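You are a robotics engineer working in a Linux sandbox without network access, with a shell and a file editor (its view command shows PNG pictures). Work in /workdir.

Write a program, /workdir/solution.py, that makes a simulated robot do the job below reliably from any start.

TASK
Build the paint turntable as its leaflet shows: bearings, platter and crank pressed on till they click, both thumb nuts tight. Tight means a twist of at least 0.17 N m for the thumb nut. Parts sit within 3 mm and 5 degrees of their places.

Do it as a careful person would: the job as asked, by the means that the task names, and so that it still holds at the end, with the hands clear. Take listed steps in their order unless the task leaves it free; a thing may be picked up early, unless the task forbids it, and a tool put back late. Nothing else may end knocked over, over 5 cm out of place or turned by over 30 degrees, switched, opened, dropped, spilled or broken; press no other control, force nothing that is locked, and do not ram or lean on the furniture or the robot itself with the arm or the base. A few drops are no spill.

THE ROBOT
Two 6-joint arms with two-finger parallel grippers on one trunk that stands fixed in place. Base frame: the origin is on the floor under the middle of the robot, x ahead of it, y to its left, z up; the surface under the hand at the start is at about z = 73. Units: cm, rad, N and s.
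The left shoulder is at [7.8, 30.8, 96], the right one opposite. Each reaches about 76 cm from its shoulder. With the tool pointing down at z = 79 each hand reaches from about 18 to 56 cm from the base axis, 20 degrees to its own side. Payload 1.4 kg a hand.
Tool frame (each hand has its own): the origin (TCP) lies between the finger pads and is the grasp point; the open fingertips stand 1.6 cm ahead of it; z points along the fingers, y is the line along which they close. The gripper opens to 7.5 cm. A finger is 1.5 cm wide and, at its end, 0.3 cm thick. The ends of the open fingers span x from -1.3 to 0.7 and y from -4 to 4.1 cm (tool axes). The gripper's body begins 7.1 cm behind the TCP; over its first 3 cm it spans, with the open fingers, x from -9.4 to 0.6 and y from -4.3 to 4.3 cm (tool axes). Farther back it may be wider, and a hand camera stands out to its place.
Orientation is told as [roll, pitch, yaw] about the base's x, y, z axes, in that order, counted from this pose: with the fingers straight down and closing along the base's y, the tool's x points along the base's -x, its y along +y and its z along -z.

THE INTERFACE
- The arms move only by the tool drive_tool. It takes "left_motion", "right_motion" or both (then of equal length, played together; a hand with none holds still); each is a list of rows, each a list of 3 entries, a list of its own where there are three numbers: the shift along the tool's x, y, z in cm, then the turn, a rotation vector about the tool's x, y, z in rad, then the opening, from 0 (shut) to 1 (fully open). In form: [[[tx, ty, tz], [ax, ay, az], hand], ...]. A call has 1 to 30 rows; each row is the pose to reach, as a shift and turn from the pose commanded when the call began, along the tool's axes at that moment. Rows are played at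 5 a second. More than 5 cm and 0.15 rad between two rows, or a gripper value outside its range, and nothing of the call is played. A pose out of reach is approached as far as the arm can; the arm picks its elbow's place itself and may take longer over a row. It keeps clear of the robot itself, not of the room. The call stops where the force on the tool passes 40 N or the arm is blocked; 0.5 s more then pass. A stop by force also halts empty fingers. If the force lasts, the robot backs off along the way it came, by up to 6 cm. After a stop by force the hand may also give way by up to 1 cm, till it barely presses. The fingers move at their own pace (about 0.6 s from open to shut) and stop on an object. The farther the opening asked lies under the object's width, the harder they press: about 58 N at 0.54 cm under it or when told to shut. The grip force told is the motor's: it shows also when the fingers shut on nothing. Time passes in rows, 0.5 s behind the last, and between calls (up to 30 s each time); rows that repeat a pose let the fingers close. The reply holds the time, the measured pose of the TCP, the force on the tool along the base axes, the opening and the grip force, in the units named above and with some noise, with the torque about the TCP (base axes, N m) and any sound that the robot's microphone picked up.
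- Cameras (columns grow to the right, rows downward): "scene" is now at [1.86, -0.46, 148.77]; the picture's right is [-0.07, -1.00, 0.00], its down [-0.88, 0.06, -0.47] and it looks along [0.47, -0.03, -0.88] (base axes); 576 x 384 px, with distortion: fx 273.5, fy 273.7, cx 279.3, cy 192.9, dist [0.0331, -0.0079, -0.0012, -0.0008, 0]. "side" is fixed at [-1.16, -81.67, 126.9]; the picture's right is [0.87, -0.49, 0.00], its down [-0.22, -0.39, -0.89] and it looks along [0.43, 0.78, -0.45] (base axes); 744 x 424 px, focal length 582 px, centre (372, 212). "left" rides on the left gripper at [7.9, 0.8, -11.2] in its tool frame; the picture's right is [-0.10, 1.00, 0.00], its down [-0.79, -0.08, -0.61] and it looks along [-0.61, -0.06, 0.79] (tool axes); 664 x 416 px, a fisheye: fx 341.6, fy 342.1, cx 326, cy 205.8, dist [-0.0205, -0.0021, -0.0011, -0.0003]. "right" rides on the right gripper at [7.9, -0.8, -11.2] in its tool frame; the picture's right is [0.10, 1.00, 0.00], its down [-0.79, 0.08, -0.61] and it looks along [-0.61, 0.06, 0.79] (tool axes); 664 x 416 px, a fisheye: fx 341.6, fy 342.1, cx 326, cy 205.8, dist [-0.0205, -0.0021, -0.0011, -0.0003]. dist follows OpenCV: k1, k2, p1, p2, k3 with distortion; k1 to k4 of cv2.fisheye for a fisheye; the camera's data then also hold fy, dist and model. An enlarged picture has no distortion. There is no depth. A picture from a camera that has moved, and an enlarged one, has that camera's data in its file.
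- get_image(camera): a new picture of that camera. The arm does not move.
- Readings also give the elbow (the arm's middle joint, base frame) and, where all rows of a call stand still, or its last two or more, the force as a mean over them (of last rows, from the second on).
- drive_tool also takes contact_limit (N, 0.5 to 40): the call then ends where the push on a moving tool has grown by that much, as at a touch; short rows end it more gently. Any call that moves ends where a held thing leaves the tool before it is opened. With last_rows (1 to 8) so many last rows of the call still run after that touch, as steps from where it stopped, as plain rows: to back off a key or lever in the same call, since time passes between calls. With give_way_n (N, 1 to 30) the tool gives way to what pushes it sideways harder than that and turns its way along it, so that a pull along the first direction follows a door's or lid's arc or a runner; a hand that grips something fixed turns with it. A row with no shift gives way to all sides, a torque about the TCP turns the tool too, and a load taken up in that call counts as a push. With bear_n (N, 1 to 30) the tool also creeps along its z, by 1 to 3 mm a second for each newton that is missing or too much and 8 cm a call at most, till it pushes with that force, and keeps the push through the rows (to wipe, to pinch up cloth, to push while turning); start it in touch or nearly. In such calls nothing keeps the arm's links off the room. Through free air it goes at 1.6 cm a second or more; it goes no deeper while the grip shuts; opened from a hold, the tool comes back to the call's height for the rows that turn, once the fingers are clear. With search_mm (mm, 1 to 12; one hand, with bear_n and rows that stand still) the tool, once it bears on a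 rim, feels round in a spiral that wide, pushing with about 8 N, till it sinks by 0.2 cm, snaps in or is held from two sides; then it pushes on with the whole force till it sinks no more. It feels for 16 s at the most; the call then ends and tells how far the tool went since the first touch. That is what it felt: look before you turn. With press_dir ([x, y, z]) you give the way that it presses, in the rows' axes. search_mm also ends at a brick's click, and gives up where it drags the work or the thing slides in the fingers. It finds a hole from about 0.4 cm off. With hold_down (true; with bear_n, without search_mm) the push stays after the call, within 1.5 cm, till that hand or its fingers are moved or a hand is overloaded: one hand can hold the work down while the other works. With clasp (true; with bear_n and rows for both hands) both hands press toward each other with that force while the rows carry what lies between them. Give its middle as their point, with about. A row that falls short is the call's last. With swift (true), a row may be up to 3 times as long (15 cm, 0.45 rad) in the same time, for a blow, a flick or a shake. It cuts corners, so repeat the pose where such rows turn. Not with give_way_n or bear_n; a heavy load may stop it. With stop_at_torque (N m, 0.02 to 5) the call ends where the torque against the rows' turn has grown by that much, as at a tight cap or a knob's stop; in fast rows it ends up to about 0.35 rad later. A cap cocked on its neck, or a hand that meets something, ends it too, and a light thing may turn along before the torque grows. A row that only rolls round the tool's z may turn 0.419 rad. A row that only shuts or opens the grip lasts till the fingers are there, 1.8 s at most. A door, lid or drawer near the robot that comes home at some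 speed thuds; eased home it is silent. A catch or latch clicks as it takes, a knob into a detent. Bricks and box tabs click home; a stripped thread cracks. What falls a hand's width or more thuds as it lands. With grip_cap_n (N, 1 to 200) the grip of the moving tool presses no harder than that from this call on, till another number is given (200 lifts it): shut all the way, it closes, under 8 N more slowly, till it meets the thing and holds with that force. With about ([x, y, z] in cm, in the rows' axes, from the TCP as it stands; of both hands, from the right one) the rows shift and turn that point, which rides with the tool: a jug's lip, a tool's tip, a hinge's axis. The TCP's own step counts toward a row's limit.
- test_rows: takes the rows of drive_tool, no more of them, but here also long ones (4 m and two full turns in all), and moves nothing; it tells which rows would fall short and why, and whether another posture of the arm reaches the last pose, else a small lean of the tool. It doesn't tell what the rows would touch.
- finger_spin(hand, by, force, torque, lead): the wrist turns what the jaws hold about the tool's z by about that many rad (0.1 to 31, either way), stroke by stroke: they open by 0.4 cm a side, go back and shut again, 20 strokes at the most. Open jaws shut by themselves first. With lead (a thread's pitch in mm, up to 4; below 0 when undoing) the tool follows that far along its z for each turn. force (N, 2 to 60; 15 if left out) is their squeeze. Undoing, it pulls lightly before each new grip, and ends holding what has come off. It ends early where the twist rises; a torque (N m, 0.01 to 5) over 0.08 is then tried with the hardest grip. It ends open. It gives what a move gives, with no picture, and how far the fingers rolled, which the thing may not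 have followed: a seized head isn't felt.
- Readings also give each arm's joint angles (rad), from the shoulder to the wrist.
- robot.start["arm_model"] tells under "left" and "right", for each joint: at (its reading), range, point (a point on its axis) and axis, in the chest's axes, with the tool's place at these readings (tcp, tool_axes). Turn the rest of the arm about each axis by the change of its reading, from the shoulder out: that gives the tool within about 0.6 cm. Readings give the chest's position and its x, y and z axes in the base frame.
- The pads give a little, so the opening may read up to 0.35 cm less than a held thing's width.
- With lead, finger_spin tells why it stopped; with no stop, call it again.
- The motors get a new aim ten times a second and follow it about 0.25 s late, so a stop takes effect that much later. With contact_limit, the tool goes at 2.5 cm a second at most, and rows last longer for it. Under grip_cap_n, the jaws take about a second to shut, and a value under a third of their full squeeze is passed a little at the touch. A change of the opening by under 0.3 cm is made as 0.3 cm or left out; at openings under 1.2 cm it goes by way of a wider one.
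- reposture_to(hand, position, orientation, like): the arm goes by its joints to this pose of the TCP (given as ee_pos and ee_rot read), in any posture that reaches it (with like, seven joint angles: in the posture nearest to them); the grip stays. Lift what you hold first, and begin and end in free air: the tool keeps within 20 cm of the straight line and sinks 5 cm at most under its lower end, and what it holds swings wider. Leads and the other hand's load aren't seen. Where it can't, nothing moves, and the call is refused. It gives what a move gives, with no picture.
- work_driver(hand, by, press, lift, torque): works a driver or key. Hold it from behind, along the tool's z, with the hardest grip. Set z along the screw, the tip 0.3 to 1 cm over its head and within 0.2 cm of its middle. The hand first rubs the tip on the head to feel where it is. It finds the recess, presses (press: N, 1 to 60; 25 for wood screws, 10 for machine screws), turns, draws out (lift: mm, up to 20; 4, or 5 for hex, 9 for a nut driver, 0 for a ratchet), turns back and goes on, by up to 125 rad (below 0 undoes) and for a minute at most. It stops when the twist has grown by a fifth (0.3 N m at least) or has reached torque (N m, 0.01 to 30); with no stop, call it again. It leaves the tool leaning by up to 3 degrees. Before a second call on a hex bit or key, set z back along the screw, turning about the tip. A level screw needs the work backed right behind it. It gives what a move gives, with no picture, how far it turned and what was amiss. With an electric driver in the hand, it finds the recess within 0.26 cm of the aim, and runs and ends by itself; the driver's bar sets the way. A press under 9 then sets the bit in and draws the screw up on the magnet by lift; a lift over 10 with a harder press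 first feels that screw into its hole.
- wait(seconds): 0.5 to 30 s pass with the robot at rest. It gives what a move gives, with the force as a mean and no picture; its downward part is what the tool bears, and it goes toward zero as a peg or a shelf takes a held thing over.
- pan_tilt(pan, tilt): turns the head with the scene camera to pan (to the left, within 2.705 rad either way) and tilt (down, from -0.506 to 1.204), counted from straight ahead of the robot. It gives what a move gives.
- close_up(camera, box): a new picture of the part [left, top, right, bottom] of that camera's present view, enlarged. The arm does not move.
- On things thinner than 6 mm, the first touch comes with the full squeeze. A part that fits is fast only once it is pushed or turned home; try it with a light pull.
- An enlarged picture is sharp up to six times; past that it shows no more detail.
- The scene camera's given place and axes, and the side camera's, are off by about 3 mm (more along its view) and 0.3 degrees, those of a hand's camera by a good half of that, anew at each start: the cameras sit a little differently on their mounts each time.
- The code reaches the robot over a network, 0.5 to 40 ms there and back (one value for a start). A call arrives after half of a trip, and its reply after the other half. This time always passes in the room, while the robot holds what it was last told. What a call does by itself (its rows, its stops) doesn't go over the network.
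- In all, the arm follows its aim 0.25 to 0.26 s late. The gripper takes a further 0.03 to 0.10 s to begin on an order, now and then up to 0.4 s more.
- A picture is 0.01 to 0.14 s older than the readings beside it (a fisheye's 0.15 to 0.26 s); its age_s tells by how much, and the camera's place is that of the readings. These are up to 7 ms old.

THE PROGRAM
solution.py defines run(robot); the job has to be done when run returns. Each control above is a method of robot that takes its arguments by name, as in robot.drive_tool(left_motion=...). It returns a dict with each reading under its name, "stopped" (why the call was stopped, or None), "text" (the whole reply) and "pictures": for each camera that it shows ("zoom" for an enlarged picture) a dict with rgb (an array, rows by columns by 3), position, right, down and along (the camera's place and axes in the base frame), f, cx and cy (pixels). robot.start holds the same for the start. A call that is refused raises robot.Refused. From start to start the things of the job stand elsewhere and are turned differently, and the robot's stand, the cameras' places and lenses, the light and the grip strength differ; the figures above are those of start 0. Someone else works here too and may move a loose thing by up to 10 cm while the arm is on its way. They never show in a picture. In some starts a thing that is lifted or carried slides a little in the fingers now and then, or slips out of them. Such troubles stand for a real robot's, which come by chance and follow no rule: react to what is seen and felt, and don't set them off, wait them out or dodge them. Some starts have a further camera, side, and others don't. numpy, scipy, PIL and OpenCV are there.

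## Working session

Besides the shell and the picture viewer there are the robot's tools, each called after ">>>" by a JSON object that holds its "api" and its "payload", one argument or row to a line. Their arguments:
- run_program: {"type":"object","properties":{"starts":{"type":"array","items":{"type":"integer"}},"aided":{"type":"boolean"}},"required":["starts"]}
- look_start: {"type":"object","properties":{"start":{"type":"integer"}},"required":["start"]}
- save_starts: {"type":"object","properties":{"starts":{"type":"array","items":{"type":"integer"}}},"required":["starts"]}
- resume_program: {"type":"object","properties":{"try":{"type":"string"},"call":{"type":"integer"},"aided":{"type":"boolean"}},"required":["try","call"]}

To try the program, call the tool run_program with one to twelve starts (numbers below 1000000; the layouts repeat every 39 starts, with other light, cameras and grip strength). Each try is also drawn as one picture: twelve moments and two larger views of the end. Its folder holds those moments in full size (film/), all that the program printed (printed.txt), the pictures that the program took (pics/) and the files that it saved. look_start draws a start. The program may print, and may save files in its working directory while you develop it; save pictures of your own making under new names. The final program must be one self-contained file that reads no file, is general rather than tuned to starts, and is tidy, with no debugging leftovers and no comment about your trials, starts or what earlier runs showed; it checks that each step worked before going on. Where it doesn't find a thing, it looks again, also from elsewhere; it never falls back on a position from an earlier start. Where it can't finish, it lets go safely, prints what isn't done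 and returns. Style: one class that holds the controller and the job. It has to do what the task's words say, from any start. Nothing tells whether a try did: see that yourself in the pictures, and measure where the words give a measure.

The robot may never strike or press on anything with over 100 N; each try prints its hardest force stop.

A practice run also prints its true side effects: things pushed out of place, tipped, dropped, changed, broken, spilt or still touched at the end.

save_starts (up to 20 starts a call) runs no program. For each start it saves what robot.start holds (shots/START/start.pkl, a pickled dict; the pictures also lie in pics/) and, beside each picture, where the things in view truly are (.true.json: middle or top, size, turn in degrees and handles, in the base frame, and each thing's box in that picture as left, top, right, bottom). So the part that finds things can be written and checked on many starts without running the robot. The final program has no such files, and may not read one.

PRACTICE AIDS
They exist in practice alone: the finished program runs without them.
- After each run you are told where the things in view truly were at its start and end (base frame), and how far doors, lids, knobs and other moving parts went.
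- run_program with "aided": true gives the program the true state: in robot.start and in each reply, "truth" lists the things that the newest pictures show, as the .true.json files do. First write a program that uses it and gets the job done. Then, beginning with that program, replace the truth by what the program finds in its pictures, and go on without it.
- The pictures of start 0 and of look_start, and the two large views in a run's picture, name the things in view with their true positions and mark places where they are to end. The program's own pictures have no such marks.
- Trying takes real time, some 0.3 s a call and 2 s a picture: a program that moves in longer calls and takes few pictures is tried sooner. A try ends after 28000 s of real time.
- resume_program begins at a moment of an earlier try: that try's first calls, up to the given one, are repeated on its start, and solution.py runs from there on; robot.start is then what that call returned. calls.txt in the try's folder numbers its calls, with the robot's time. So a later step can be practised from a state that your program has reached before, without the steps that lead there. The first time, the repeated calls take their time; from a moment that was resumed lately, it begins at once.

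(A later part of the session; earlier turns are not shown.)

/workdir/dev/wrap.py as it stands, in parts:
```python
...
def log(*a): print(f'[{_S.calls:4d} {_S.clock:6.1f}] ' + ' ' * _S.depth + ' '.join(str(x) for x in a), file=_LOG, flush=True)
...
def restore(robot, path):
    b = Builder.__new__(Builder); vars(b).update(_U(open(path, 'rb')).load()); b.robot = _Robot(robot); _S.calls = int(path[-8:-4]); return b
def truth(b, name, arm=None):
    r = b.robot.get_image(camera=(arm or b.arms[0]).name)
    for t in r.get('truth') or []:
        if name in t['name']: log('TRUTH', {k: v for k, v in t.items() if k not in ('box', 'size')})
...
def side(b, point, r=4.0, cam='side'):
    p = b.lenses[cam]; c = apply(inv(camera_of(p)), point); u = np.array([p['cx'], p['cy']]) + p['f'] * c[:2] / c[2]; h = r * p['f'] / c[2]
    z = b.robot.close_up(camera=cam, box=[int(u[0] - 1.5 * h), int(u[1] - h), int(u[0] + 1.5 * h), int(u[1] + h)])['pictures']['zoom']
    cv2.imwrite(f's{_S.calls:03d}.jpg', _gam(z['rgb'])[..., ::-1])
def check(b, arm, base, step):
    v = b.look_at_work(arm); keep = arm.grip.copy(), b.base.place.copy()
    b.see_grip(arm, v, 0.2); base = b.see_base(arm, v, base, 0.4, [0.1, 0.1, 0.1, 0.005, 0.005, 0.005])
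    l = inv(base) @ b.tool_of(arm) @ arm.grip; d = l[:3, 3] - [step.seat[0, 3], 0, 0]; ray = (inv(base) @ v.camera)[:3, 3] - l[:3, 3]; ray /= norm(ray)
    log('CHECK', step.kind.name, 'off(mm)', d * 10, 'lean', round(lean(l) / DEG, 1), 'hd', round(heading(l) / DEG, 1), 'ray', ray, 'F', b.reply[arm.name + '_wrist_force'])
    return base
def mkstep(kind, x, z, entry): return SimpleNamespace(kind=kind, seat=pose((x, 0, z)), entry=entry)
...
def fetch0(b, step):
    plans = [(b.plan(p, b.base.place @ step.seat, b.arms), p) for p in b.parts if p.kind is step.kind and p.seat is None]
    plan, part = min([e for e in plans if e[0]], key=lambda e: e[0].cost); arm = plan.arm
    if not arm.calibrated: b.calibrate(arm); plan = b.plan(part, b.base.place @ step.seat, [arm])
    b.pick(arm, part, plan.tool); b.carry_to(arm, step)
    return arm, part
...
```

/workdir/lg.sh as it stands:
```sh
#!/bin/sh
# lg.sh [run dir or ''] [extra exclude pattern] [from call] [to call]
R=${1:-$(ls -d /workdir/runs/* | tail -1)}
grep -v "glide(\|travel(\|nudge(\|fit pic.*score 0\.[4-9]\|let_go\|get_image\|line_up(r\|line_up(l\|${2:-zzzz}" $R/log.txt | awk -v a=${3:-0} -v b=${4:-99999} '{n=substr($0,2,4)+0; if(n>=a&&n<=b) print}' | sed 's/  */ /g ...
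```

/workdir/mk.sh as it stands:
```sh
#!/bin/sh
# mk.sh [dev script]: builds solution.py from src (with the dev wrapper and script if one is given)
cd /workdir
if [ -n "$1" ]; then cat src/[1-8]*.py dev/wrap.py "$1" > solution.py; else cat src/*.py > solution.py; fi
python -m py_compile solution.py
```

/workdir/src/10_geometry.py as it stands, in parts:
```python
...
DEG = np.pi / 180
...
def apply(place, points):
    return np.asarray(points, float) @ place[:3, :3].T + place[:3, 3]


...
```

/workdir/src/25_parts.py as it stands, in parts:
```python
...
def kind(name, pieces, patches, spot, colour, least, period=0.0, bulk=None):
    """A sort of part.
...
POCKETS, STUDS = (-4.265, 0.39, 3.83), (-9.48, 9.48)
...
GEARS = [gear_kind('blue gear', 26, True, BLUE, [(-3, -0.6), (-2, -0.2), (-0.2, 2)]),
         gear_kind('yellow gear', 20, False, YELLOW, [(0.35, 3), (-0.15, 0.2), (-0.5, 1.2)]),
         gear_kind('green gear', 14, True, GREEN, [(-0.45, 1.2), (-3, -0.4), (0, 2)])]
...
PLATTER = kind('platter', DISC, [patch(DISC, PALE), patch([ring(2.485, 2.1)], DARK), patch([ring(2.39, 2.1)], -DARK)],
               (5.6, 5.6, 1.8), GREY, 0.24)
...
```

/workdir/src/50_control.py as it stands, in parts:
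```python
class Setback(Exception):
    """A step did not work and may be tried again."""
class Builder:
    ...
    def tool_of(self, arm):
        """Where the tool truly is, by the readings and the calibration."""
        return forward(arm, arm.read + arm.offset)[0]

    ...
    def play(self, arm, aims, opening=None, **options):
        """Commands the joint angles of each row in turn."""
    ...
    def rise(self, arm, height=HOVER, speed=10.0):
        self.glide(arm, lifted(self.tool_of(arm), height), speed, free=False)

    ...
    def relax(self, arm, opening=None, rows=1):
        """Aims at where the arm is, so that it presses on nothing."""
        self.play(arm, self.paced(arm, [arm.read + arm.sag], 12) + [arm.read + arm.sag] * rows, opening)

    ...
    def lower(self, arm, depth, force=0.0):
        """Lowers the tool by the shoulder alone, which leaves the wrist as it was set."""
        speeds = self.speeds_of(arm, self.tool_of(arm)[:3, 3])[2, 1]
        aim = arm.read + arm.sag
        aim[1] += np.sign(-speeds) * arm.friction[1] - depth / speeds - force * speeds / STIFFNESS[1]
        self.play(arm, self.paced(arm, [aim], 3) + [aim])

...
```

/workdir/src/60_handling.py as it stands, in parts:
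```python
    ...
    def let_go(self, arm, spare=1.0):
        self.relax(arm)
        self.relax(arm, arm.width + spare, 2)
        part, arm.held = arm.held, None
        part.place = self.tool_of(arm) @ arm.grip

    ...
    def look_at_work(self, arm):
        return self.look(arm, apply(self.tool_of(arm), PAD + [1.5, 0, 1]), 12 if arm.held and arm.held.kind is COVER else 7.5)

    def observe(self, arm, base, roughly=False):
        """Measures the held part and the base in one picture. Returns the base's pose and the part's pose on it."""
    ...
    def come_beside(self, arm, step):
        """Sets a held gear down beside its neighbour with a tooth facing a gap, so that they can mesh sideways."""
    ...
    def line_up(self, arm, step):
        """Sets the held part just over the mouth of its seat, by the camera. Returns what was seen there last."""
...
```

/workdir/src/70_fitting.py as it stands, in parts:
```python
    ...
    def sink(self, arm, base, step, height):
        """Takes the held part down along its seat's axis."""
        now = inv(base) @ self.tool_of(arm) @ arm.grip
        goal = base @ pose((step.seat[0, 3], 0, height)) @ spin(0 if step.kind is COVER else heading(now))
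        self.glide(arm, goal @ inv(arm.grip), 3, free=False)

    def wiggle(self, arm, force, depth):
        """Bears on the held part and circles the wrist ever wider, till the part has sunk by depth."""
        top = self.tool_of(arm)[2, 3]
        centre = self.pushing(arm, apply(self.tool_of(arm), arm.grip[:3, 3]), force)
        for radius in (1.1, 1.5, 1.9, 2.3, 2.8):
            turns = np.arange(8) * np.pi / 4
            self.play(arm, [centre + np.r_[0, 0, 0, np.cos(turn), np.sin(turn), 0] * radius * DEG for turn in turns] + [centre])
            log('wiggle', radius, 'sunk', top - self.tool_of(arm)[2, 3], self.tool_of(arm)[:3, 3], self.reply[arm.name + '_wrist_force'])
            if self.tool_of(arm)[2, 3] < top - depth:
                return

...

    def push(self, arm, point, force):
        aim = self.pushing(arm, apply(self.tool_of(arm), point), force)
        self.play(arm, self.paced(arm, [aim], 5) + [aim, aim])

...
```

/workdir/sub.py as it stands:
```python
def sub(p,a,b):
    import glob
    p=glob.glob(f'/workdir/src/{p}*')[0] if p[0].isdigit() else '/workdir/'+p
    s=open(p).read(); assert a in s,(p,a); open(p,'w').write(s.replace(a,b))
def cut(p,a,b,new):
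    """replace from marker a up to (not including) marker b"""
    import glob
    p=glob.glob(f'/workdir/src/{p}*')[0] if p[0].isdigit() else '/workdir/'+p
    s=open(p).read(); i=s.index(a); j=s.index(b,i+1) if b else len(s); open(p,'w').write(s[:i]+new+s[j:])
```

```bash
cd /workdir && grep -v "glide(\|nudge(\|fit pic\|stroke(\|see_nut\|travel" runs/033_start12/log.txt | sed 's/  */ /g' | cut -c1-190 | tail -48
```

```text
[ 457 628.5] nut z 2.928 base [36.57 -9.91 74.65] -80.3 pad [9.62 0.05 3.84]
[ 461 640.0] nut z 2.906 base [36.58 -9.91 74.67] -80.3 pad [9.61 0.09 3.85]
[ 465 651.7] nut z 2.874 base [36.64 -9.91 74.68] -80.2 pad [ 9.61 -0.01 3.84]
[ 469 663.2] nut z 2.867 base [36.61 -9.93 74.68] -80.1 pad [9.57 0.1 3.77]
[ 474 675.5] nut z 2.877 base [36.62 -9.94 74.66] -80.1 pad [9.57 0.12 3.94]
[ 474 675.5] CHECKPOINT 474
[ 477 680.2] force 0 cap 20 grip 17.3
[ 478 681.4] 1.5 turned -0.11 lag [ 0.03 -0.32 -0.51 0.3 -0.05 0.97] T [0.03, 0.01, 0.15] F [-0.8, -1.2, 0.6]
[ 479 682.5] 3.0 turned -1.31 lag [ 0.1 -0.16 -0.75 0.19 0.09 1.35] T [0.02, -0.11, 0.21] F [-3.3, -2.5, -0.3]
[ 480 683.6] 4.5 turned -2.51 lag [ 0.12 0.04 -1.1 0.3 0.14 1.66] T [-0.04, -0.14, 0.14] F [-4.2, -0.9, 0.1]
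[ 481 684.8] 6.0 turned -4.22 lag [ 0. 0.19 -1.32 0.32 0.11 1.33] T [0.0, -0.09, 0.18] F [-5.0, -2.9, 0.5]
[ 482 685.9] 7.5 turned -5.88 lag [-0.05 0.4 -1.65 0.35 0.12 1.12] T [-0.02, -0.11, 0.13] F [-6.2, -2.9, 1.0]
[ 483 687.0] 9.0 turned -6.96 lag [-0.15 0.35 -1.48 -0.05 0.15 1.44] T [0.01, -0.12, 0.15] F [-6.4, -3.5, 0.3]
[ 484 688.1] 10.5 turned -8.56 lag [-0.24 0.42 -1.77 0.21 0.07 1.25] T [0.07, -0.06, 0.18] F [-6.3, -4.7, -0.2]
[ 485 689.2] 12.0 turned -9.93 lag [-0.33 0.5 -1.92 0.23 0.08 1.29] T [0.06, -0.05, 0.16] F [-5.7, -3.8, -0.6]
[ 486 690.4] 13.5 turned -11.59 lag [-0.43 0.43 -1.74 -0. -0.01 1.03] T [0.11, -0.07, 0.16] F [-6.7, -2.9, -0.6]
[ 487 691.5] 15.0 turned -12.95 lag [-0.44 0.21 -1.51 -0.19 -0.04 1.15] T [0.06, -0.11, 0.15] F [-6.3, -2.5, -0.6]
[ 488 692.6] 16.5 turned -14.16 lag [-0.42 0.41 -1.77 -0.03 0.16 1.47] T [-0.04, -0.09, 0.23] F [-7.2, -0.8, 0.4]
[ 489 693.8] 18.0 turned -15.76 lag [-0.45 0.19 -1.46 -0.28 0.14 1.34] T [0.04, -0.08, 0.23] F [-6.4, -2.4, 0.0]
[ 493 696.8] nut z 2.851 base [ 36.17 -10.03 74.59] -82.9
[ 496 701.0] force 0 cap 200 grip 49.9
[ 497 702.1] 1.5 turned -0.17 lag [ 0.04 -0.2 -0.43 0.21 0.02 1.07] T [0.01, -0.06, 0.11] F [0.8, -0.4, 0.7]
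[ 498 703.2] 3.0 turned -1.09 lag [ 0.04 -0.04 -0.67 0.22 0.04 1.67] T [0.03, -0.15, 0.23] F [-2.3, -1.7, -0.6]
[ 499 704.3] 4.5 turned -2.29 lag [ 0.05 0.1 -0.98 0.33 0.05 1.97] T [0.03, -0.14, 0.25] F [-4.6, -2.6, 0.3]
[ 500 705.5] 6.0 turned -3.88 lag [-0.04 0.22 -1.24 0.34 0.02 1.79] T [-0.01, -0.16, 0.26] F [-6.3, -2.5, 0.1]
[ 501 706.6] 7.5 turned -5.25 lag [-0.14 0.32 -1.39 0.39 -0.09 1.81] T [-0.01, -0.15, 0.27] F [-4.5, -2.0, -0.8]
[ 502 707.7] 9.0 turned -6.8 lag [-0.23 0.48 -1.64 0.44 -0.09 1.68] T [-0.01, -0.12, 0.26] F [-5.4, -3.3, 0.2]
[ 503 708.9] 10.5 turned -8.05 lag [-0.35 0.48 -1.72 0.39 -0.17 1.81] T [0.03, -0.16, 0.29] F [-6.7, -3.0, -0.1]
[ 504 710.0] 12.0 turned -9.25 lag [-0.39 0.57 -1.79 0.24 -0.15 2.07] T [0.05, -0.18, 0.32] F [-7.1, -3.0, -0.3]
[ 505 711.1] 13.5 turned -10.84 lag [-0.35 0.45 -1.59 0.03 -0.06 2.01] T [-0.03, -0.12, 0.35] F [-6.8, -3.0, 0.5]
[ 506 712.2] 15.0 turned -12.33 lag [-0.36 0.34 -1.44 -0.18 -0.08 2.02] T [-0.08, -0.15, 0.35] F [-7.3, -1.7, 0.0]
[ 507 713.4] 16.5 turned -13.65 lag [-0.43 0.53 -1.71 0.09 -0.13 2.12] T [-0.08, -0.06, 0.36] F [-5.2, -0.4, -0.1]
[ 508 714.5] 18.0 turned -15.13 lag [-0.4 0.52 -1.68 -0.04 -0.02 2.17] T [-0.12, -0.14, 0.34] F [-7.0, -2.2, 0.0]
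[ 512 717.6] nut z 2.829 base [ 35.83 -10. 74.58] -85.2
[ 515 721.7] force 12 cap 200 grip 49.8
[ 516 722.8] 1.5 turned -0.23 lag [ 0.02 -0.35 -0.53 0.49 0.48 1.05] T [0.01, 0.06, 0.09] F [0.2, -1.4, 13.2]
[ 517 723.9] 3.0 turned -0.63 lag [ 0.03 -0.21 -0.81 0.65 0.47 2.16] T [0.01, 0.07, 0.32] F [-2.5, -2.2, 13.6]
[ 518 725.1] 4.5 turned -1.84 lag [ 0.02 -0.14 -1.05 0.95 0.33 2.45] T [0.01, 0.03, 0.3] F [-3.7, -2.8, 13.4]
[ 519 726.2] 6.0 turned -3.09 lag [-0.07 -0.1 -1.14 1. 0.13 2.6 ] T [0.0, 0.11, 0.29] F [-3.0, -2.6, 13.2]
[ 520 727.3] 7.5 turned -4.76 lag [-0.2 -0.06 -1.24 1.2 -0.04 2.31] T [-0.02, 0.03, 0.3] F [-3.8, -2.2, 13.0]
[ 521 728.5] 9.0 turned -5.89 lag [-0.3 -0.18 -1.12 1.08 -0.2 2.57] T [-0.02, -0.05, 0.36] F [-4.7, -2.0, 13.0]
[ 522 729.6] 10.5 turned -6.53 lag [-0.36 -0.01 -1.35 1.23 -0.15 3.38] T [-0.15, 0.07, 0.44] F [-4.8, -1.5, 12.5]
[ 523 730.7] 12.0 turned -8.01 lag [-0.4 -0.13 -1.23 1.13 -0.2 3.35] T [-0.06, -0.06, 0.45] F [-3.7, -1.6, 13.1]
[ 524 731.8] 13.5 turned -9.21 lag [-0.39 -0.13 -1.24 1.13 -0.14 3.66] T [-0.12, 0.01, 0.53] F [-4.8, -0.7, 13.0]
[ 525 733.0] 15.0 turned -10.88 lag [-0.45 0.03 -1.47 1.45 -0.2 3.43] T [-0.19, 0.16, 0.45] F [-3.4, -1.6, 11.3]
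[ 526 734.1] 16.5 turned -12.42 lag [-0.33 -0.08 -1.29 1.21 -0.08 3.51] T [-0.14, 0.04, 0.44] F [-4.1, -1.8, 13.3]
[ 527 735.2] 18.0 turned -14.13 lag [-0.36 -0.16 -1.2 1.17 -0.09 3.27] T [0.0, 0.07, 0.45] F [-3.8, -2.7, 14.1]
[ 531 738.5] nut z 2.827 base [ 35.87 -10.01 74.57] -85.4
```

```bash
cd /workdir; python - <<'E'
from sub import *
cut('70','''    def wiggle(''','''    def push(''','''    def wiggle(self, arm):
        """Circles the wrist ever wider while the held part bears on a rim, till it drops."""
        top, centre, turns = self.tool_of(arm)[2, 3], arm.aim, np.arange(10) * np.pi / 4
        for radius in (1.4, 2.0, 2.7, 3.4, 4.2):
            self.play(arm, [centre + np.r_[0, 0, 0, np.cos(turn), np.sin(turn), 0] * radius * DEG for turn in turns] + [centre])
            log('wiggle', radius, 'sunk', round(top - self.tool_of(arm)[2, 3], 2), self.tool_of(arm)[:3, 3], self.reply[arm.name + '_wrist_force'])
            if self.tool_of(arm)[2, 3] < top - 0.2:
                return

    def enter(self, arm, step):
        """Starts the held part on its seat. Returns the base's pose and the part's pose on it."""
        for _ in range(5):
            if step.kind in GEARS[1:]:
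                self.come_beside(arm, step)
            base, local = self.line_up(arm, step)
            self.lower(arm, max(local[2, 3] - step.entry + 0.1, 0), 1.0)
            for wiggled in (False, True):
                if wiggled:
                    self.wiggle(arm)
                self.sink(arm, base, step, step.entry - 0.75)
                base, local = self.observe(arm, base)
                if local[2, 3] < step.entry - 0.35:
                    return base, local
            self.rise(arm, 1.2, 4)
        raise Setback(f'the {step.kind.name} does not go on')

''')
E
cat > dev/x4.py <<'E'
def run(robot):
    b = restore(robot, '/workdir/runs/030_start12/ck0338.pkl')
    step = mkstep(PLATTER, POCKETS[0], 2.85, 4.1)
    arm, part = fetch0(b, step); truth(b, 'blue', arm)
    base, local = b.line_up(arm, step); P = apply(base, [POCKETS[0], 0, 3.8])
    b.lower(arm, local[2, 3] - step.entry + 0.1, 1.0); base = check(b, arm, base, step); side(b, P, 3.5)
    b.sink(arm, base, step, step.entry - 0.75); base = check(b, arm, base, step); side(b, P, 3.5)
    b.wiggle(arm); base = check(b, arm, base, step); side(b, P, 3.5)
    for f in (6, 10, 15, 20, 25):
        b.push(arm, arm.grip[:3, 3], f); base = check(b, arm, base, step); log('grip', arm.grip[:3, 3])
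    side(b, P, 3.5); b.relax(arm); b.relax(arm); base = check(b, arm, base, step); b.let_go(arm); b.rise(arm); side(b, P, 3.5); b.look_at_work(arm)
E
./mk.sh dev/x4.py
```

```text
(no output)
```

>>> {"api": "resume_program", "payload": {
  "try": "runs/030_start12",
  "call": 338
}}

```text
start 12: the program ran to its end; ended at 477 s after 84 calls; force stops 0; side effects: none; picture: runs/034_start12/film.png
truly, at the start (base frame, cm): turntable base middle [36.6, -10.3, 75.8], turned -84.0 degrees; blue gear middle [52.0, -9.0, 76.0], turned -90.0 degrees; yellow gear middle [47.4, -27.5, 74.7], turned -9.0 degrees; green gear middle [37.5, -27.9, 75.3], turned 158.0 degrees; spacer sleeve middle [51.9, 18.3, 74.0], turned 34.0 degrees; spacer sleeve middle [59.4, 4.9, 74.0], turned -28.0 degrees; clear cover middle [26.9, -8.5, 74.6], turned -89.0 degrees; ball bearing middle [33.9, 11.6, 73.4], turned 151.0 degrees; ball bearing middle [21.7, 7.3, 73.4], turned -113.0 degrees; ball bearing middle [21.2, -2.5, 73.4], turned -124.0 degrees; thumb nut middle [28.0, 10.8, 73.7], turned 15.0 degrees; thumb nut middle [43.5, -17.4, 73.7], turned 87.0 degrees; white platter middle [46.8, 10.8, 74.0], turned 134.0 degrees; red crank middle [46.1, 2.3, 73.9], turned -174.0 degrees; blue pipe middle [31.5, -38.5, 78.1], turned 90.0 degrees; white pipe middle [36.5, -38.5, 78.1], turned 90.0 degrees
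truly, at the end (base frame, cm): turntable base middle [36.6, -10.3, 75.8], turned -84.0 degrees; blue gear middle [36.2, -6.0, 76.5], turned -74.0 degrees; yellow gear middle [36.7, -10.7, 75.8], turned 20.0 degrees; green gear middle [37.0, -14.1, 76.5], turned 114.0 degrees; spacer sleeve middle [51.9, 18.3, 74.0], turned 34.0 degrees; spacer sleeve middle [59.4, 4.9, 74.0], turned -28.0 degrees; clear cover middle [26.9, -8.5, 74.6], turned -89.0 degrees; ball bearing middle [37.0, -14.1, 74.5], turned -135.0 degrees; thumb nut middle [28.0, 10.8, 73.7], turned 15.0 degrees; thumb nut middle [43.5, -17.4, 73.7], turned 87.0 degrees; white platter middle [36.2, -6.0, 78.7], turned 106.0 degrees; red crank middle [46.1, 2.3, 73.9], turned -174.0 degrees; blue valve middle [28.2, -55.6, 76.2], turned -145.0 degrees; orange valve middle [28.0, -62.8, 76.2], turned -110.0 degrees; stop cap middle [29.5, -49.0, 74.5], turned 90.0 degrees; blue pipe middle [31.5, -38.5, 78.1], turned 90.0 degrees
```

```bash
cd /workdir && ls && wc -l src/*.py dev/wrap.py dev/x*.py && ./lg.sh runs/034_start12 | tail -80
```

```text
__pycache__
dev
lg.sh
mk.sh
mont.py
pics
runs
sheet.py
shots
solution.py
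src
start0
sub.py
summ.py
summ2.py
  162 src/10_geometry.py
   59 src/20_shapes.py
   75 src/25_parts.py
  221 src/30_vision.py
  159 src/35_survey.py
  100 src/40_planning.py
  280 src/50_control.py
  187 src/60_handling.py
   67 src/70_fitting.py
   36 src/75_nuts.py
  129 dev/wrap.py
   13 dev/x1.py
   19 dev/x2.py
   16 dev/x3.py
   11 dev/x4.py
 1534 total
[338 0.0] plan(platter, [35.59 -5.5 77.45], [right,left]) -> left c1.0 [0. 45. 0.] 
[338 0.0] pick(left, platter, [46.7 11.3 75.71])
[351 399.4] lower(left, 0.18) w 7.5 F [-7.0, 2.2, 1.6]
[355 403.5] =pick tcp [45.7 12.01 80.43] w 5.49 F [0.3, -0.6, -3.3]
[355 403.5] carry_to(left, platter)
[359 407.0] observe(left, True) w 5.49 F [-7.1, 6.1, -0.6] part [-4.02 -0.2 6.55] lean 0.6 hd 61.1
[365 413.4] observe(left, False) w 5.49 F [2.2, -2.9, 0.1] part [-4.1 -0.1 4.47] lean 0.1 hd 60.9
[375 422.6] observe(left, False) w 5.49 F [-2.6, 2.7, -1.8] part [-4.41 -0.01 4.44] lean 0.7 hd 61.0
[380 427.1] observe(left, False) w 5.49 F [-3.4, 2.3, -0.5] part [-4.14 0.11 4.53] lean 0.4 hd 61.1
[381 429.6] lower(left, 0.53, 1.00) w 5.49 F [-3.9, 4.5, 1.4] part [-4.33 -0.08 3.8 ] lean 0.8 hd 61.1
[383 430.6] CHECK platter off(mm) [-0.71 -0.27 38.52] lean 0.8 hd 61.3 ray [0.05 -0.49 0.87] F [-4.4, 3.5, 1.0]
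[385 433.2] sink(left, platter, 3.35) w 5.49 F [6.8, -6.8, -1.6] part [-4.18 0.01 3.28] lean 0.1 hd 61.2
[387 434.2] CHECK platter off(mm) [0.06 -0.37 31.81] lean 0.3 hd 61.4 ray [0.04 -0.49 0.87] F [7.0, -6.6, -0.4]
[388 434.2] wiggle(left)
[389 437.6] wiggle 1.4 sunk 0.04 [35.67 -5.3 80.07] [1.9, -2.1, -1.9]
[390 440.4] wiggle 2.0 sunk 0.01 [35.66 -5.29 80.1 ] [6.9, -6.2, -1.5]
[391 443.1] wiggle 2.7 sunk -0.01 [35.57 -5.1 80.12] [4.4, -4.4, -1.3]
[392 445.8] wiggle 3.4 sunk -0.16 [35.39 -4.96 80.27] [-1.5, 1.3, -1.4]
[393 448.6] wiggle 4.2 sunk -0.24 [35.51 -5.02 80.34] [4.0, -4.9, -1.3]
[395 449.6] CHECK platter off(mm) [-3.17 -0.8 34.13] lean 1.0 hd 62.0 ray [0.04 -0.47 0.88] F [3.3, -3.1, -1.4]
[397 452.4] push(left, 6) w 5.49 F [0.4, -1.7, 6.8] part [-4.37 0.05 2.79] lean 0.2 hd 61.6
[399 453.4] CHECK platter off(mm) [-0.67 1.45 29.62] lean 0.4 hd 62.2 ray [0.04 -0.48 0.87] F [0.8, -1.5, 7.2]
[399 453.4] grip [-0.16 -0.03 2.45]
[400 455.8] push(left, 10) w 5.49 F [3.4, -4.2, 13.2] part [-4.32 0.02 2.63] lean 0.3 hd 61.7
[402 456.9] CHECK platter off(mm) [-0.27 1.25 29.17] lean 0.6 hd 62.2 ray [0.03 -0.48 0.88] F [3.0, -3.9, 13.2]
[402 456.9] grip [-0.17 -0.03 2.44]
[403 459.1] > drive_tool None heard: snap
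[403 459.1] push(left, 15) w 5.49 F [0.5, -2.1, 18.5] part [-4.32 -0.03 2.42] lean 0.2 hd 61.8
[405 460.1] CHECK platter off(mm) [-0.32 1.12 28.42] lean 0.6 hd 62.3 ray [0.03 -0.48 0.87] F [1.5, -1.7, 18.0]
[405 460.1] grip [-0.17 -0.03 2.44]
[406 462.2] push(left, 20) w 5.49 F [-0.2, 0.0, 23.2] part [-4.37 -0.12 2.29] lean 0.1 hd 61.9
[408 463.2] CHECK platter off(mm) [-0.42 1.1 28.53] lean 0.5 hd 62.3 ray [0.04 -0.48 0.87] F [-0.7, -1.1, 22.5]
[408 463.2] grip [-0.17 -0.03 2.44]
[409 465.4] push(left, 25) w 5.49 F [-1.7, 0.9, 26.4] part [-4.52 -0.29 2.05] lean 0.2 hd 61.8
[411 466.5] CHECK platter off(mm) [-0.41 1.06 28.64] lean 0.5 hd 62.3 ray [0.04 -0.48 0.87] F [-2.0, 0.5, 27.0]
[411 466.5] grip [-0.17 -0.03 2.44]
[416 471.1] fit pic416 score 0.33 n 201 d(mm) [-2.63 -0.21 0.13] (deg) [-0.02 -0.06 12.5 ] at [35.98 -5.43 73.2 ] lean 0.8
[416 471.1] fit pic416 score 0.30 n 284 d(mm) [0.79 -3.81 0.41] (deg) [0.03 0.03 -0.92] at [36.41 -10.22 73.26] lean 0.8
[416 471.1] fit pic416 score 0.30 n 247 d(mm) [4.11 -3.16 0.33] (deg) [0.34 0.15 0.16] at [36.77 -13.77 73.28] lean 0.6
[416 471.1] CHECK platter off(mm) [-0.64 1.06 29.18] lean 0.9 hd 61.9 ray [0.03 -0.48 0.88] F [-3.4, 3.8, -0.7]
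```

```bash
cd /workdir && cat dev/x4.py && cat dev/wrap.py && cat mk.sh lg.sh
```

```text
def run(robot):
    b = restore(robot, '/workdir/runs/030_start12/ck0338.pkl')
    step = mkstep(PLATTER, POCKETS[0], 2.85, 4.1)
    arm, part = fetch0(b, step); truth(b, 'blue', arm)
    base, local = b.line_up(arm, step); P = apply(base, [POCKETS[0], 0, 3.8])
    b.lower(arm, local[2, 3] - step.entry + 0.1, 1.0); base = check(b, arm, base, step); side(b, P, 3.5)
    b.sink(arm, base, step, step.entry - 0.75); base = check(b, arm, base, step); side(b, P, 3.5)
    b.wiggle(arm); base = check(b, arm, base, step); side(b, P, 3.5)
    for f in (6, 10, 15, 20, 25):
        b.push(arm, arm.grip[:3, 3], f); base = check(b, arm, base, step); log('grip', arm.grip[:3, 3])
    side(b, P, 3.5); b.relax(arm); b.relax(arm); base = check(b, arm, base, step); b.let_go(arm); b.rise(arm); side(b, P, 3.5); b.look_at_work(arm)


# ======================= dev wrapper =======================
import pickle, os, sys, time, traceback, functools
np.set_printoptions(precision=2, suppress=True, linewidth=200)
_LOG = open('log.txt', 'w'); _S = SimpleNamespace(calls=0, clock=0, depth=0, b=None, pic=0, view=None, truth=None)
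def log(*a): print(f'[{_S.calls:4d} {_S.clock:6.1f}] ' + ' ' * _S.depth + ' '.join(str(x) for x in a), file=_LOG, flush=True)
class _Robot:
    def __init__(s, r): s.r = r; s.start = r.start; s.Refused = r.Refused
    def __getattr__(s, n):
        f = getattr(s.r, n)
        def g(**k):
            _S.calls += 1; rep = f(**k); _S.clock = rep.get('clock', _S.clock)
            if rep.get('truth'): _S.truth = rep['truth']
            if n != 'close_up':
                extra = [l for l in rep['text'].split('\n') if l.strip() and not l.startswith(('left_', 'right_', 'clock', 'chest', 'head', 'right joints allow', 'left joints allow'))]
                if rep.get('stopped') or extra or n not in ('drive_tool', 'wait'): log('  >', n, rep.get('stopped'), ' / '.join(extra)[:400])
            return rep
        return g
def _gam(im): return (255 * (np.clip(im, 0, 255) / 255) ** .8).astype(np.uint8)
_fit = fit
def fit(view, guesses, patches, reach, spread, blockers=()):
    m = _fit(view, guesses, patches, reach, spread, blockers)
    if hasattr(view, 'n'):
        d = twist(inv(guesses[0]) @ m.place)
        log(f'fit pic{view.n} score {m.score:.2f} n {m.count} d(mm) {d[:3]*10} (deg) {d[3:]/DEG} at {m.place[:3,3]} lean {lean(m.place)/DEG:.1f}')
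        mask = np.zeros(view.image.shape[:2], np.uint8)
        for pl, pc in blockers: paint(view, pl, pc, mask)
        for p in pixels(view, outline(view, m.place, patches, mask)[0]):
            cv2.circle(view.drawn, tuple(np.round(p * 16).astype(int)), 10, (255, 0, 255), -1, cv2.LINE_AA, 4)
        cv2.imwrite(f'v{view.n:03d}.jpg', view.drawn[..., ::-1])
        view.fits.append(dict(guesses=guesses, reach=reach, spread=spread, blockers=blockers, patches=patches, place=m.place, score=m.score))
        pickle.dump(dict(jpg=view.jpg, camera=view.camera, f=view.f, centre=view.centre, fits=view.fits), open(f'v{view.n:03d}.pkl', 'wb'))
    return m
_look = Builder.look
def _look2(self, arm, point, radius):
    raw = {}; cu = self.robot.close_up
    class R:
        def close_up(s, **k): r = cu(**k); raw['p'] = r['pictures']['zoom']; return r
        def wait(s, **k): return keep.wait(**k)
    keep = self.robot; self.robot = R()
    try: v = _look(self, arm, point, radius)
    finally: self.robot = keep
    v.n = _S.calls; v.drawn = _gam(v.image); v.fits = []; v.jpg = cv2.imencode('.jpg', raw['p']['rgb'], [1, 97])[1]
    cv2.imwrite(f'v{v.n:03d}.jpg', v.drawn[..., ::-1])
    return v
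Builder.look = _look2
def _short(x):
    if isinstance(x, SimpleNamespace): return getattr(x, 'name', None) or getattr(getattr(x, 'kind', None), 'name', None) or ('%s c%.1f %s' % (x.arm.name, x.cost, x.choice * [1, 57.3, 57.3]) if hasattr(x, 'choice') else 'ns')
    if isinstance(x, np.ndarray): return str(x[:3, 3]) if x.shape == (4, 4) else str(x) if x.size < 8 else 'arr'
    if isinstance(x, (list, tuple)): return '[' + ','.join(_short(y) for y in x[:3]) + ']'
    return f'{x:.2f}' if isinstance(x, float) else str(x)[:30]
def _trace(name):
    f = getattr(Builder, name)
    def g(self, *a, **k):
        head = name + '(' + ', '.join(_short(x) for x in a if name not in ('observe', 'sink', 'push', 'push_home') or not isinstance(x, np.ndarray)) + ')'; leaf = name in LEAF; c0 = _S.calls
        if not leaf: log(head)
        _S.depth += 1
        try: r = f(self, *a, **k)
        except Exception as e:
            log('!!', name, type(e).__name__, e) if not getattr(e, 'told', 0) else None; e.told = 1; raise
        finally: _S.depth -= 1
        tail = ''
        if a and hasattr(a[0], 'read'):
            arm = a[0]; t = self.tool_of(arm)
            tail = (f"tcp {t[:3,3]} " if name in ('glide', 'travel', 'pick') else '') + f"w {arm.width} F {self.reply[arm.name+'_wrist_force']}"
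            if name == 'glide': e = twist(inv(a[1]) @ t); tail += f' err(mm) {(t-a[1])[:3,3]*10} deg {e[3:]/DEG}'
            if name == 'nudge': tail += f' pulses {_S.calls-c0} d(mm) {(apply(t,a[1])-a[2])*10} brk {arm.breakaway[3:]/DEG}'
            if name == 'travel': tail += f' q {arm.read/DEG} miss {(arm.read-a[1])/DEG}'
            if name == 'calibrate': tail = f'offset {arm.offset/DEG} mount {arm.mount[:3,3]} origin {arm.origin} base {self.base.place[:3,3]} {heading(self.base.place)/DEG:.1f} fr {arm.friction/DEG} sag {arm.sag/DEG}'
            if arm.held and self.base and name in ('lower', 'line_up', 'observe', 'sink', 'push'):
                base = r[0] if name in ('line_up', 'observe') else getattr(_S, 'base', self.base.place); _S.base = base
                l = inv(base) @ t @ arm.grip; tail += f' part {l[:3,3]} lean {lean(l)/DEG:.1f} hd {heading(l)/DEG:.1f}'
        if leaf or name in TAIL: log(head if leaf else '=' + name, '' if r is None or name in ('observe', 'line_up') else '-> ' + _short(r), tail)
        return r
    setattr(Builder, name, g)
LEAF = {'glide', 'nudge', 'travel', 'lower', 'plan', 'push', 'sink', 'observe'}
TAIL = {'calibrate', 'pick'}
QUIET = {'take_readings', 'tool_of', 'speeds_of', 'play', 'paced', 'follow', 'path_through', 'obstacles', 'pushing', 'look', 'in_the_way', 'assembly', 'set_base', 'opening_for', 'pick_options', 'place_costs', 'check_hold', 'look_at_work', 'height_in', 'see_grip', 'see_base', 'see_part', 'rise', 'scene_view', 'loose', 'heard', 'fitted', 'wanted_turn', 'relax', 'settle'}
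for _n in list(vars(Builder)):
    if not _n.startswith('_') and _n not in QUIET and callable(getattr(Builder, _n)): _trace(_n)
_KINDS = {k.name: k for k in KIT}
class _P(pickle.Pickler):
    def persistent_id(s, o): return o.name if any(o is k for k in KIT) else None
class _U(pickle.Unpickler):
    def persistent_load(s, n): return _KINDS[n]
def checkpoint(b):
    d = {k: v for k, v in vars(b).items() if k != 'robot'}
    d['lenses'] = {n: dict(p, rgb=np.zeros(p['rgb'].shape[:2] + (0,), np.uint8)) for n, p in d['lenses'].items()}
    _P(open(f'ck{_S.calls:04d}.pkl', 'wb')).dump(d); log('CHECKPOINT', _S.calls)
def restore(robot, path):
    b = Builder.__new__(Builder); vars(b).update(_U(open(path, 'rb')).load()); b.robot = _Robot(robot); _S.calls = int(path[-8:-4]); return b
def truth(b, name, arm=None):
    r = b.robot.get_image(camera=(arm or b.arms[0]).name)
    for t in r.get('truth') or []:
        if name in t['name']: log('TRUTH', {k: v for k, v in t.items() if k not in ('box', 'size')})
def where(b, arm, base, tag=''):
    t = b.tool_of(arm); l = inv(base) @ t
    log(tag, 'tip', apply(l, [0, 0, 1.6]), 'lean', round(180 - lean(l) / DEG, 1), 'F', b.reply[arm.name + '_wrist_force'], 'T', b.reply[arm.name + '_wrist_torque'], 'w', arm.width, 'aim-read', (arm.aim - arm.read) / DEG)
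def side(b, point, r=4.0, cam='side'):
    p = b.lenses[cam]; c = apply(inv(camera_of(p)), point); u = np.array([p['cx'], p['cy']]) + p['f'] * c[:2] / c[2]; h = r * p['f'] / c[2]
    z = b.robot.close_up(camera=cam, box=[int(u[0] - 1.5 * h), int(u[1] - h), int(u[0] + 1.5 * h), int(u[1] + h)])['pictures']['zoom']
    cv2.imwrite(f's{_S.calls:03d}.jpg', _gam(z['rgb'])[..., ::-1])
def check(b, arm, base, step):
    v = b.look_at_work(arm); keep = arm.grip.copy(), b.base.place.copy()
    b.see_grip(arm, v, 0.2); base = b.see_base(arm, v, base, 0.4, [0.1, 0.1, 0.1, 0.005, 0.005, 0.005])
    l = inv(base) @ b.tool_of(arm) @ arm.grip; d = l[:3, 3] - [step.seat[0, 3], 0, 0]; ray = (inv(base) @ v.camera)[:3, 3] - l[:3, 3]; ray /= norm(ray)
    log('CHECK', step.kind.name, 'off(mm)', d * 10, 'lean', round(lean(l) / DEG, 1), 'hd', round(heading(l) / DEG, 1), 'ray', ray, 'F', b.reply[arm.name + '_wrist_force'])
    return base
def mkstep(kind, x, z, entry): return SimpleNamespace(kind=kind, seat=pose((x, 0, z)), entry=entry)
STEPS0 = [mkstep(BEARING, x, -0.5, -0.07) for x in POCKETS] + [mkstep(k, x, -0.5, 0.22) for k, x in zip(GEARS, POCKETS)] + [mkstep(SLEEVE, x, 0, 3.8) for x in STUDS] + [mkstep(COVER, 0, 2.0, 3.95)]
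def fetch0(b, step):
    plans = [(b.plan(p, b.base.place @ step.seat, b.arms), p) for p in b.parts if p.kind is step.kind and p.seat is None]
    plan, part = min([e for e in plans if e[0]], key=lambda e: e[0].cost); arm = plan.arm
    if not arm.calibrated: b.calibrate(arm); plan = b.plan(part, b.base.place @ step.seat, [arm])
    b.pick(arm, part, plan.tool); b.carry_to(arm, step)
    return arm, part
def tour(b, arm, targets, radius=9, dist=19, poses=((0, 0), (-0.9, 0.2), (0.9, 0.2), (0, 0.5), (-1.6, 0), (1.6, 0))):
    """views for measuring: pickles (jpg, camera, f, centre, tool, width)"""
    out = []; ob = b.obstacles(); ray = np.array([-np.sin(0.3), 0, np.cos(0.3)])
    for c in targets:
        br = np.arctan2(*(c - arm.points[0])[1::-1])
        for sw, tilt in poses:
            for d in (dist, dist + 3, dist + 6, dist + 10):
                t = tool_pose(c, br + sw, tilt) @ pose(-arm.mount[:3, 3] - d * ray); q, room = solve_joints(arm, t, offset=arm.offset); di, h = gaps(ob, t[None], hand_points(7.5))
                if room[0] > .08 and di.min() > 1.5 and h.min() > 4 and platform_gaps(arm, q, hand_points(7.5))[0] > 0.2:
                    b.travel(arm, q[0], 7.5); v = b.look(arm, c, radius)
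                    out.append(dict(jpg=v.jpg, camera=v.camera, f=v.f, centre=v.centre, tool=b.tool_of(arm), width=arm.width, target=c)); break
    pickle.dump(dict(views=out, base=b.base.place, parts=[(p.kind.name, p.place, p.seat) for p in b.parts]), open('tour.pkl', 'wb'))
#!/bin/sh
# mk.sh [dev script]: builds solution.py from src (with the dev wrapper and script if one is given)
cd /workdir
if [ -n "$1" ]; then cat src/[1-8]*.py dev/wrap.py "$1" > solution.py; else cat src/*.py > solution.py; fi
python -m py_compile solution.py
#!/bin/sh
# lg.sh [run dir or ''] [extra exclude pattern] [from call] [to call]
R=${1:-$(ls -d /workdir/runs/* | tail -1)}
grep -v "glide(\|travel(\|nudge(\|fit pic.*score 0\.[4-9]\|let_go\|get_image\|line_up(r\|line_up(l\|${2:-zzzz}" $R/log.txt | awk -v a=${3:-0} -v b=${4:-99999} '{n=substr($0,2,4)+0; if(n>=a&&n<=b) print}' | sed 's/  */ /g; s/\[ /[/g' | cut -c1-170
```

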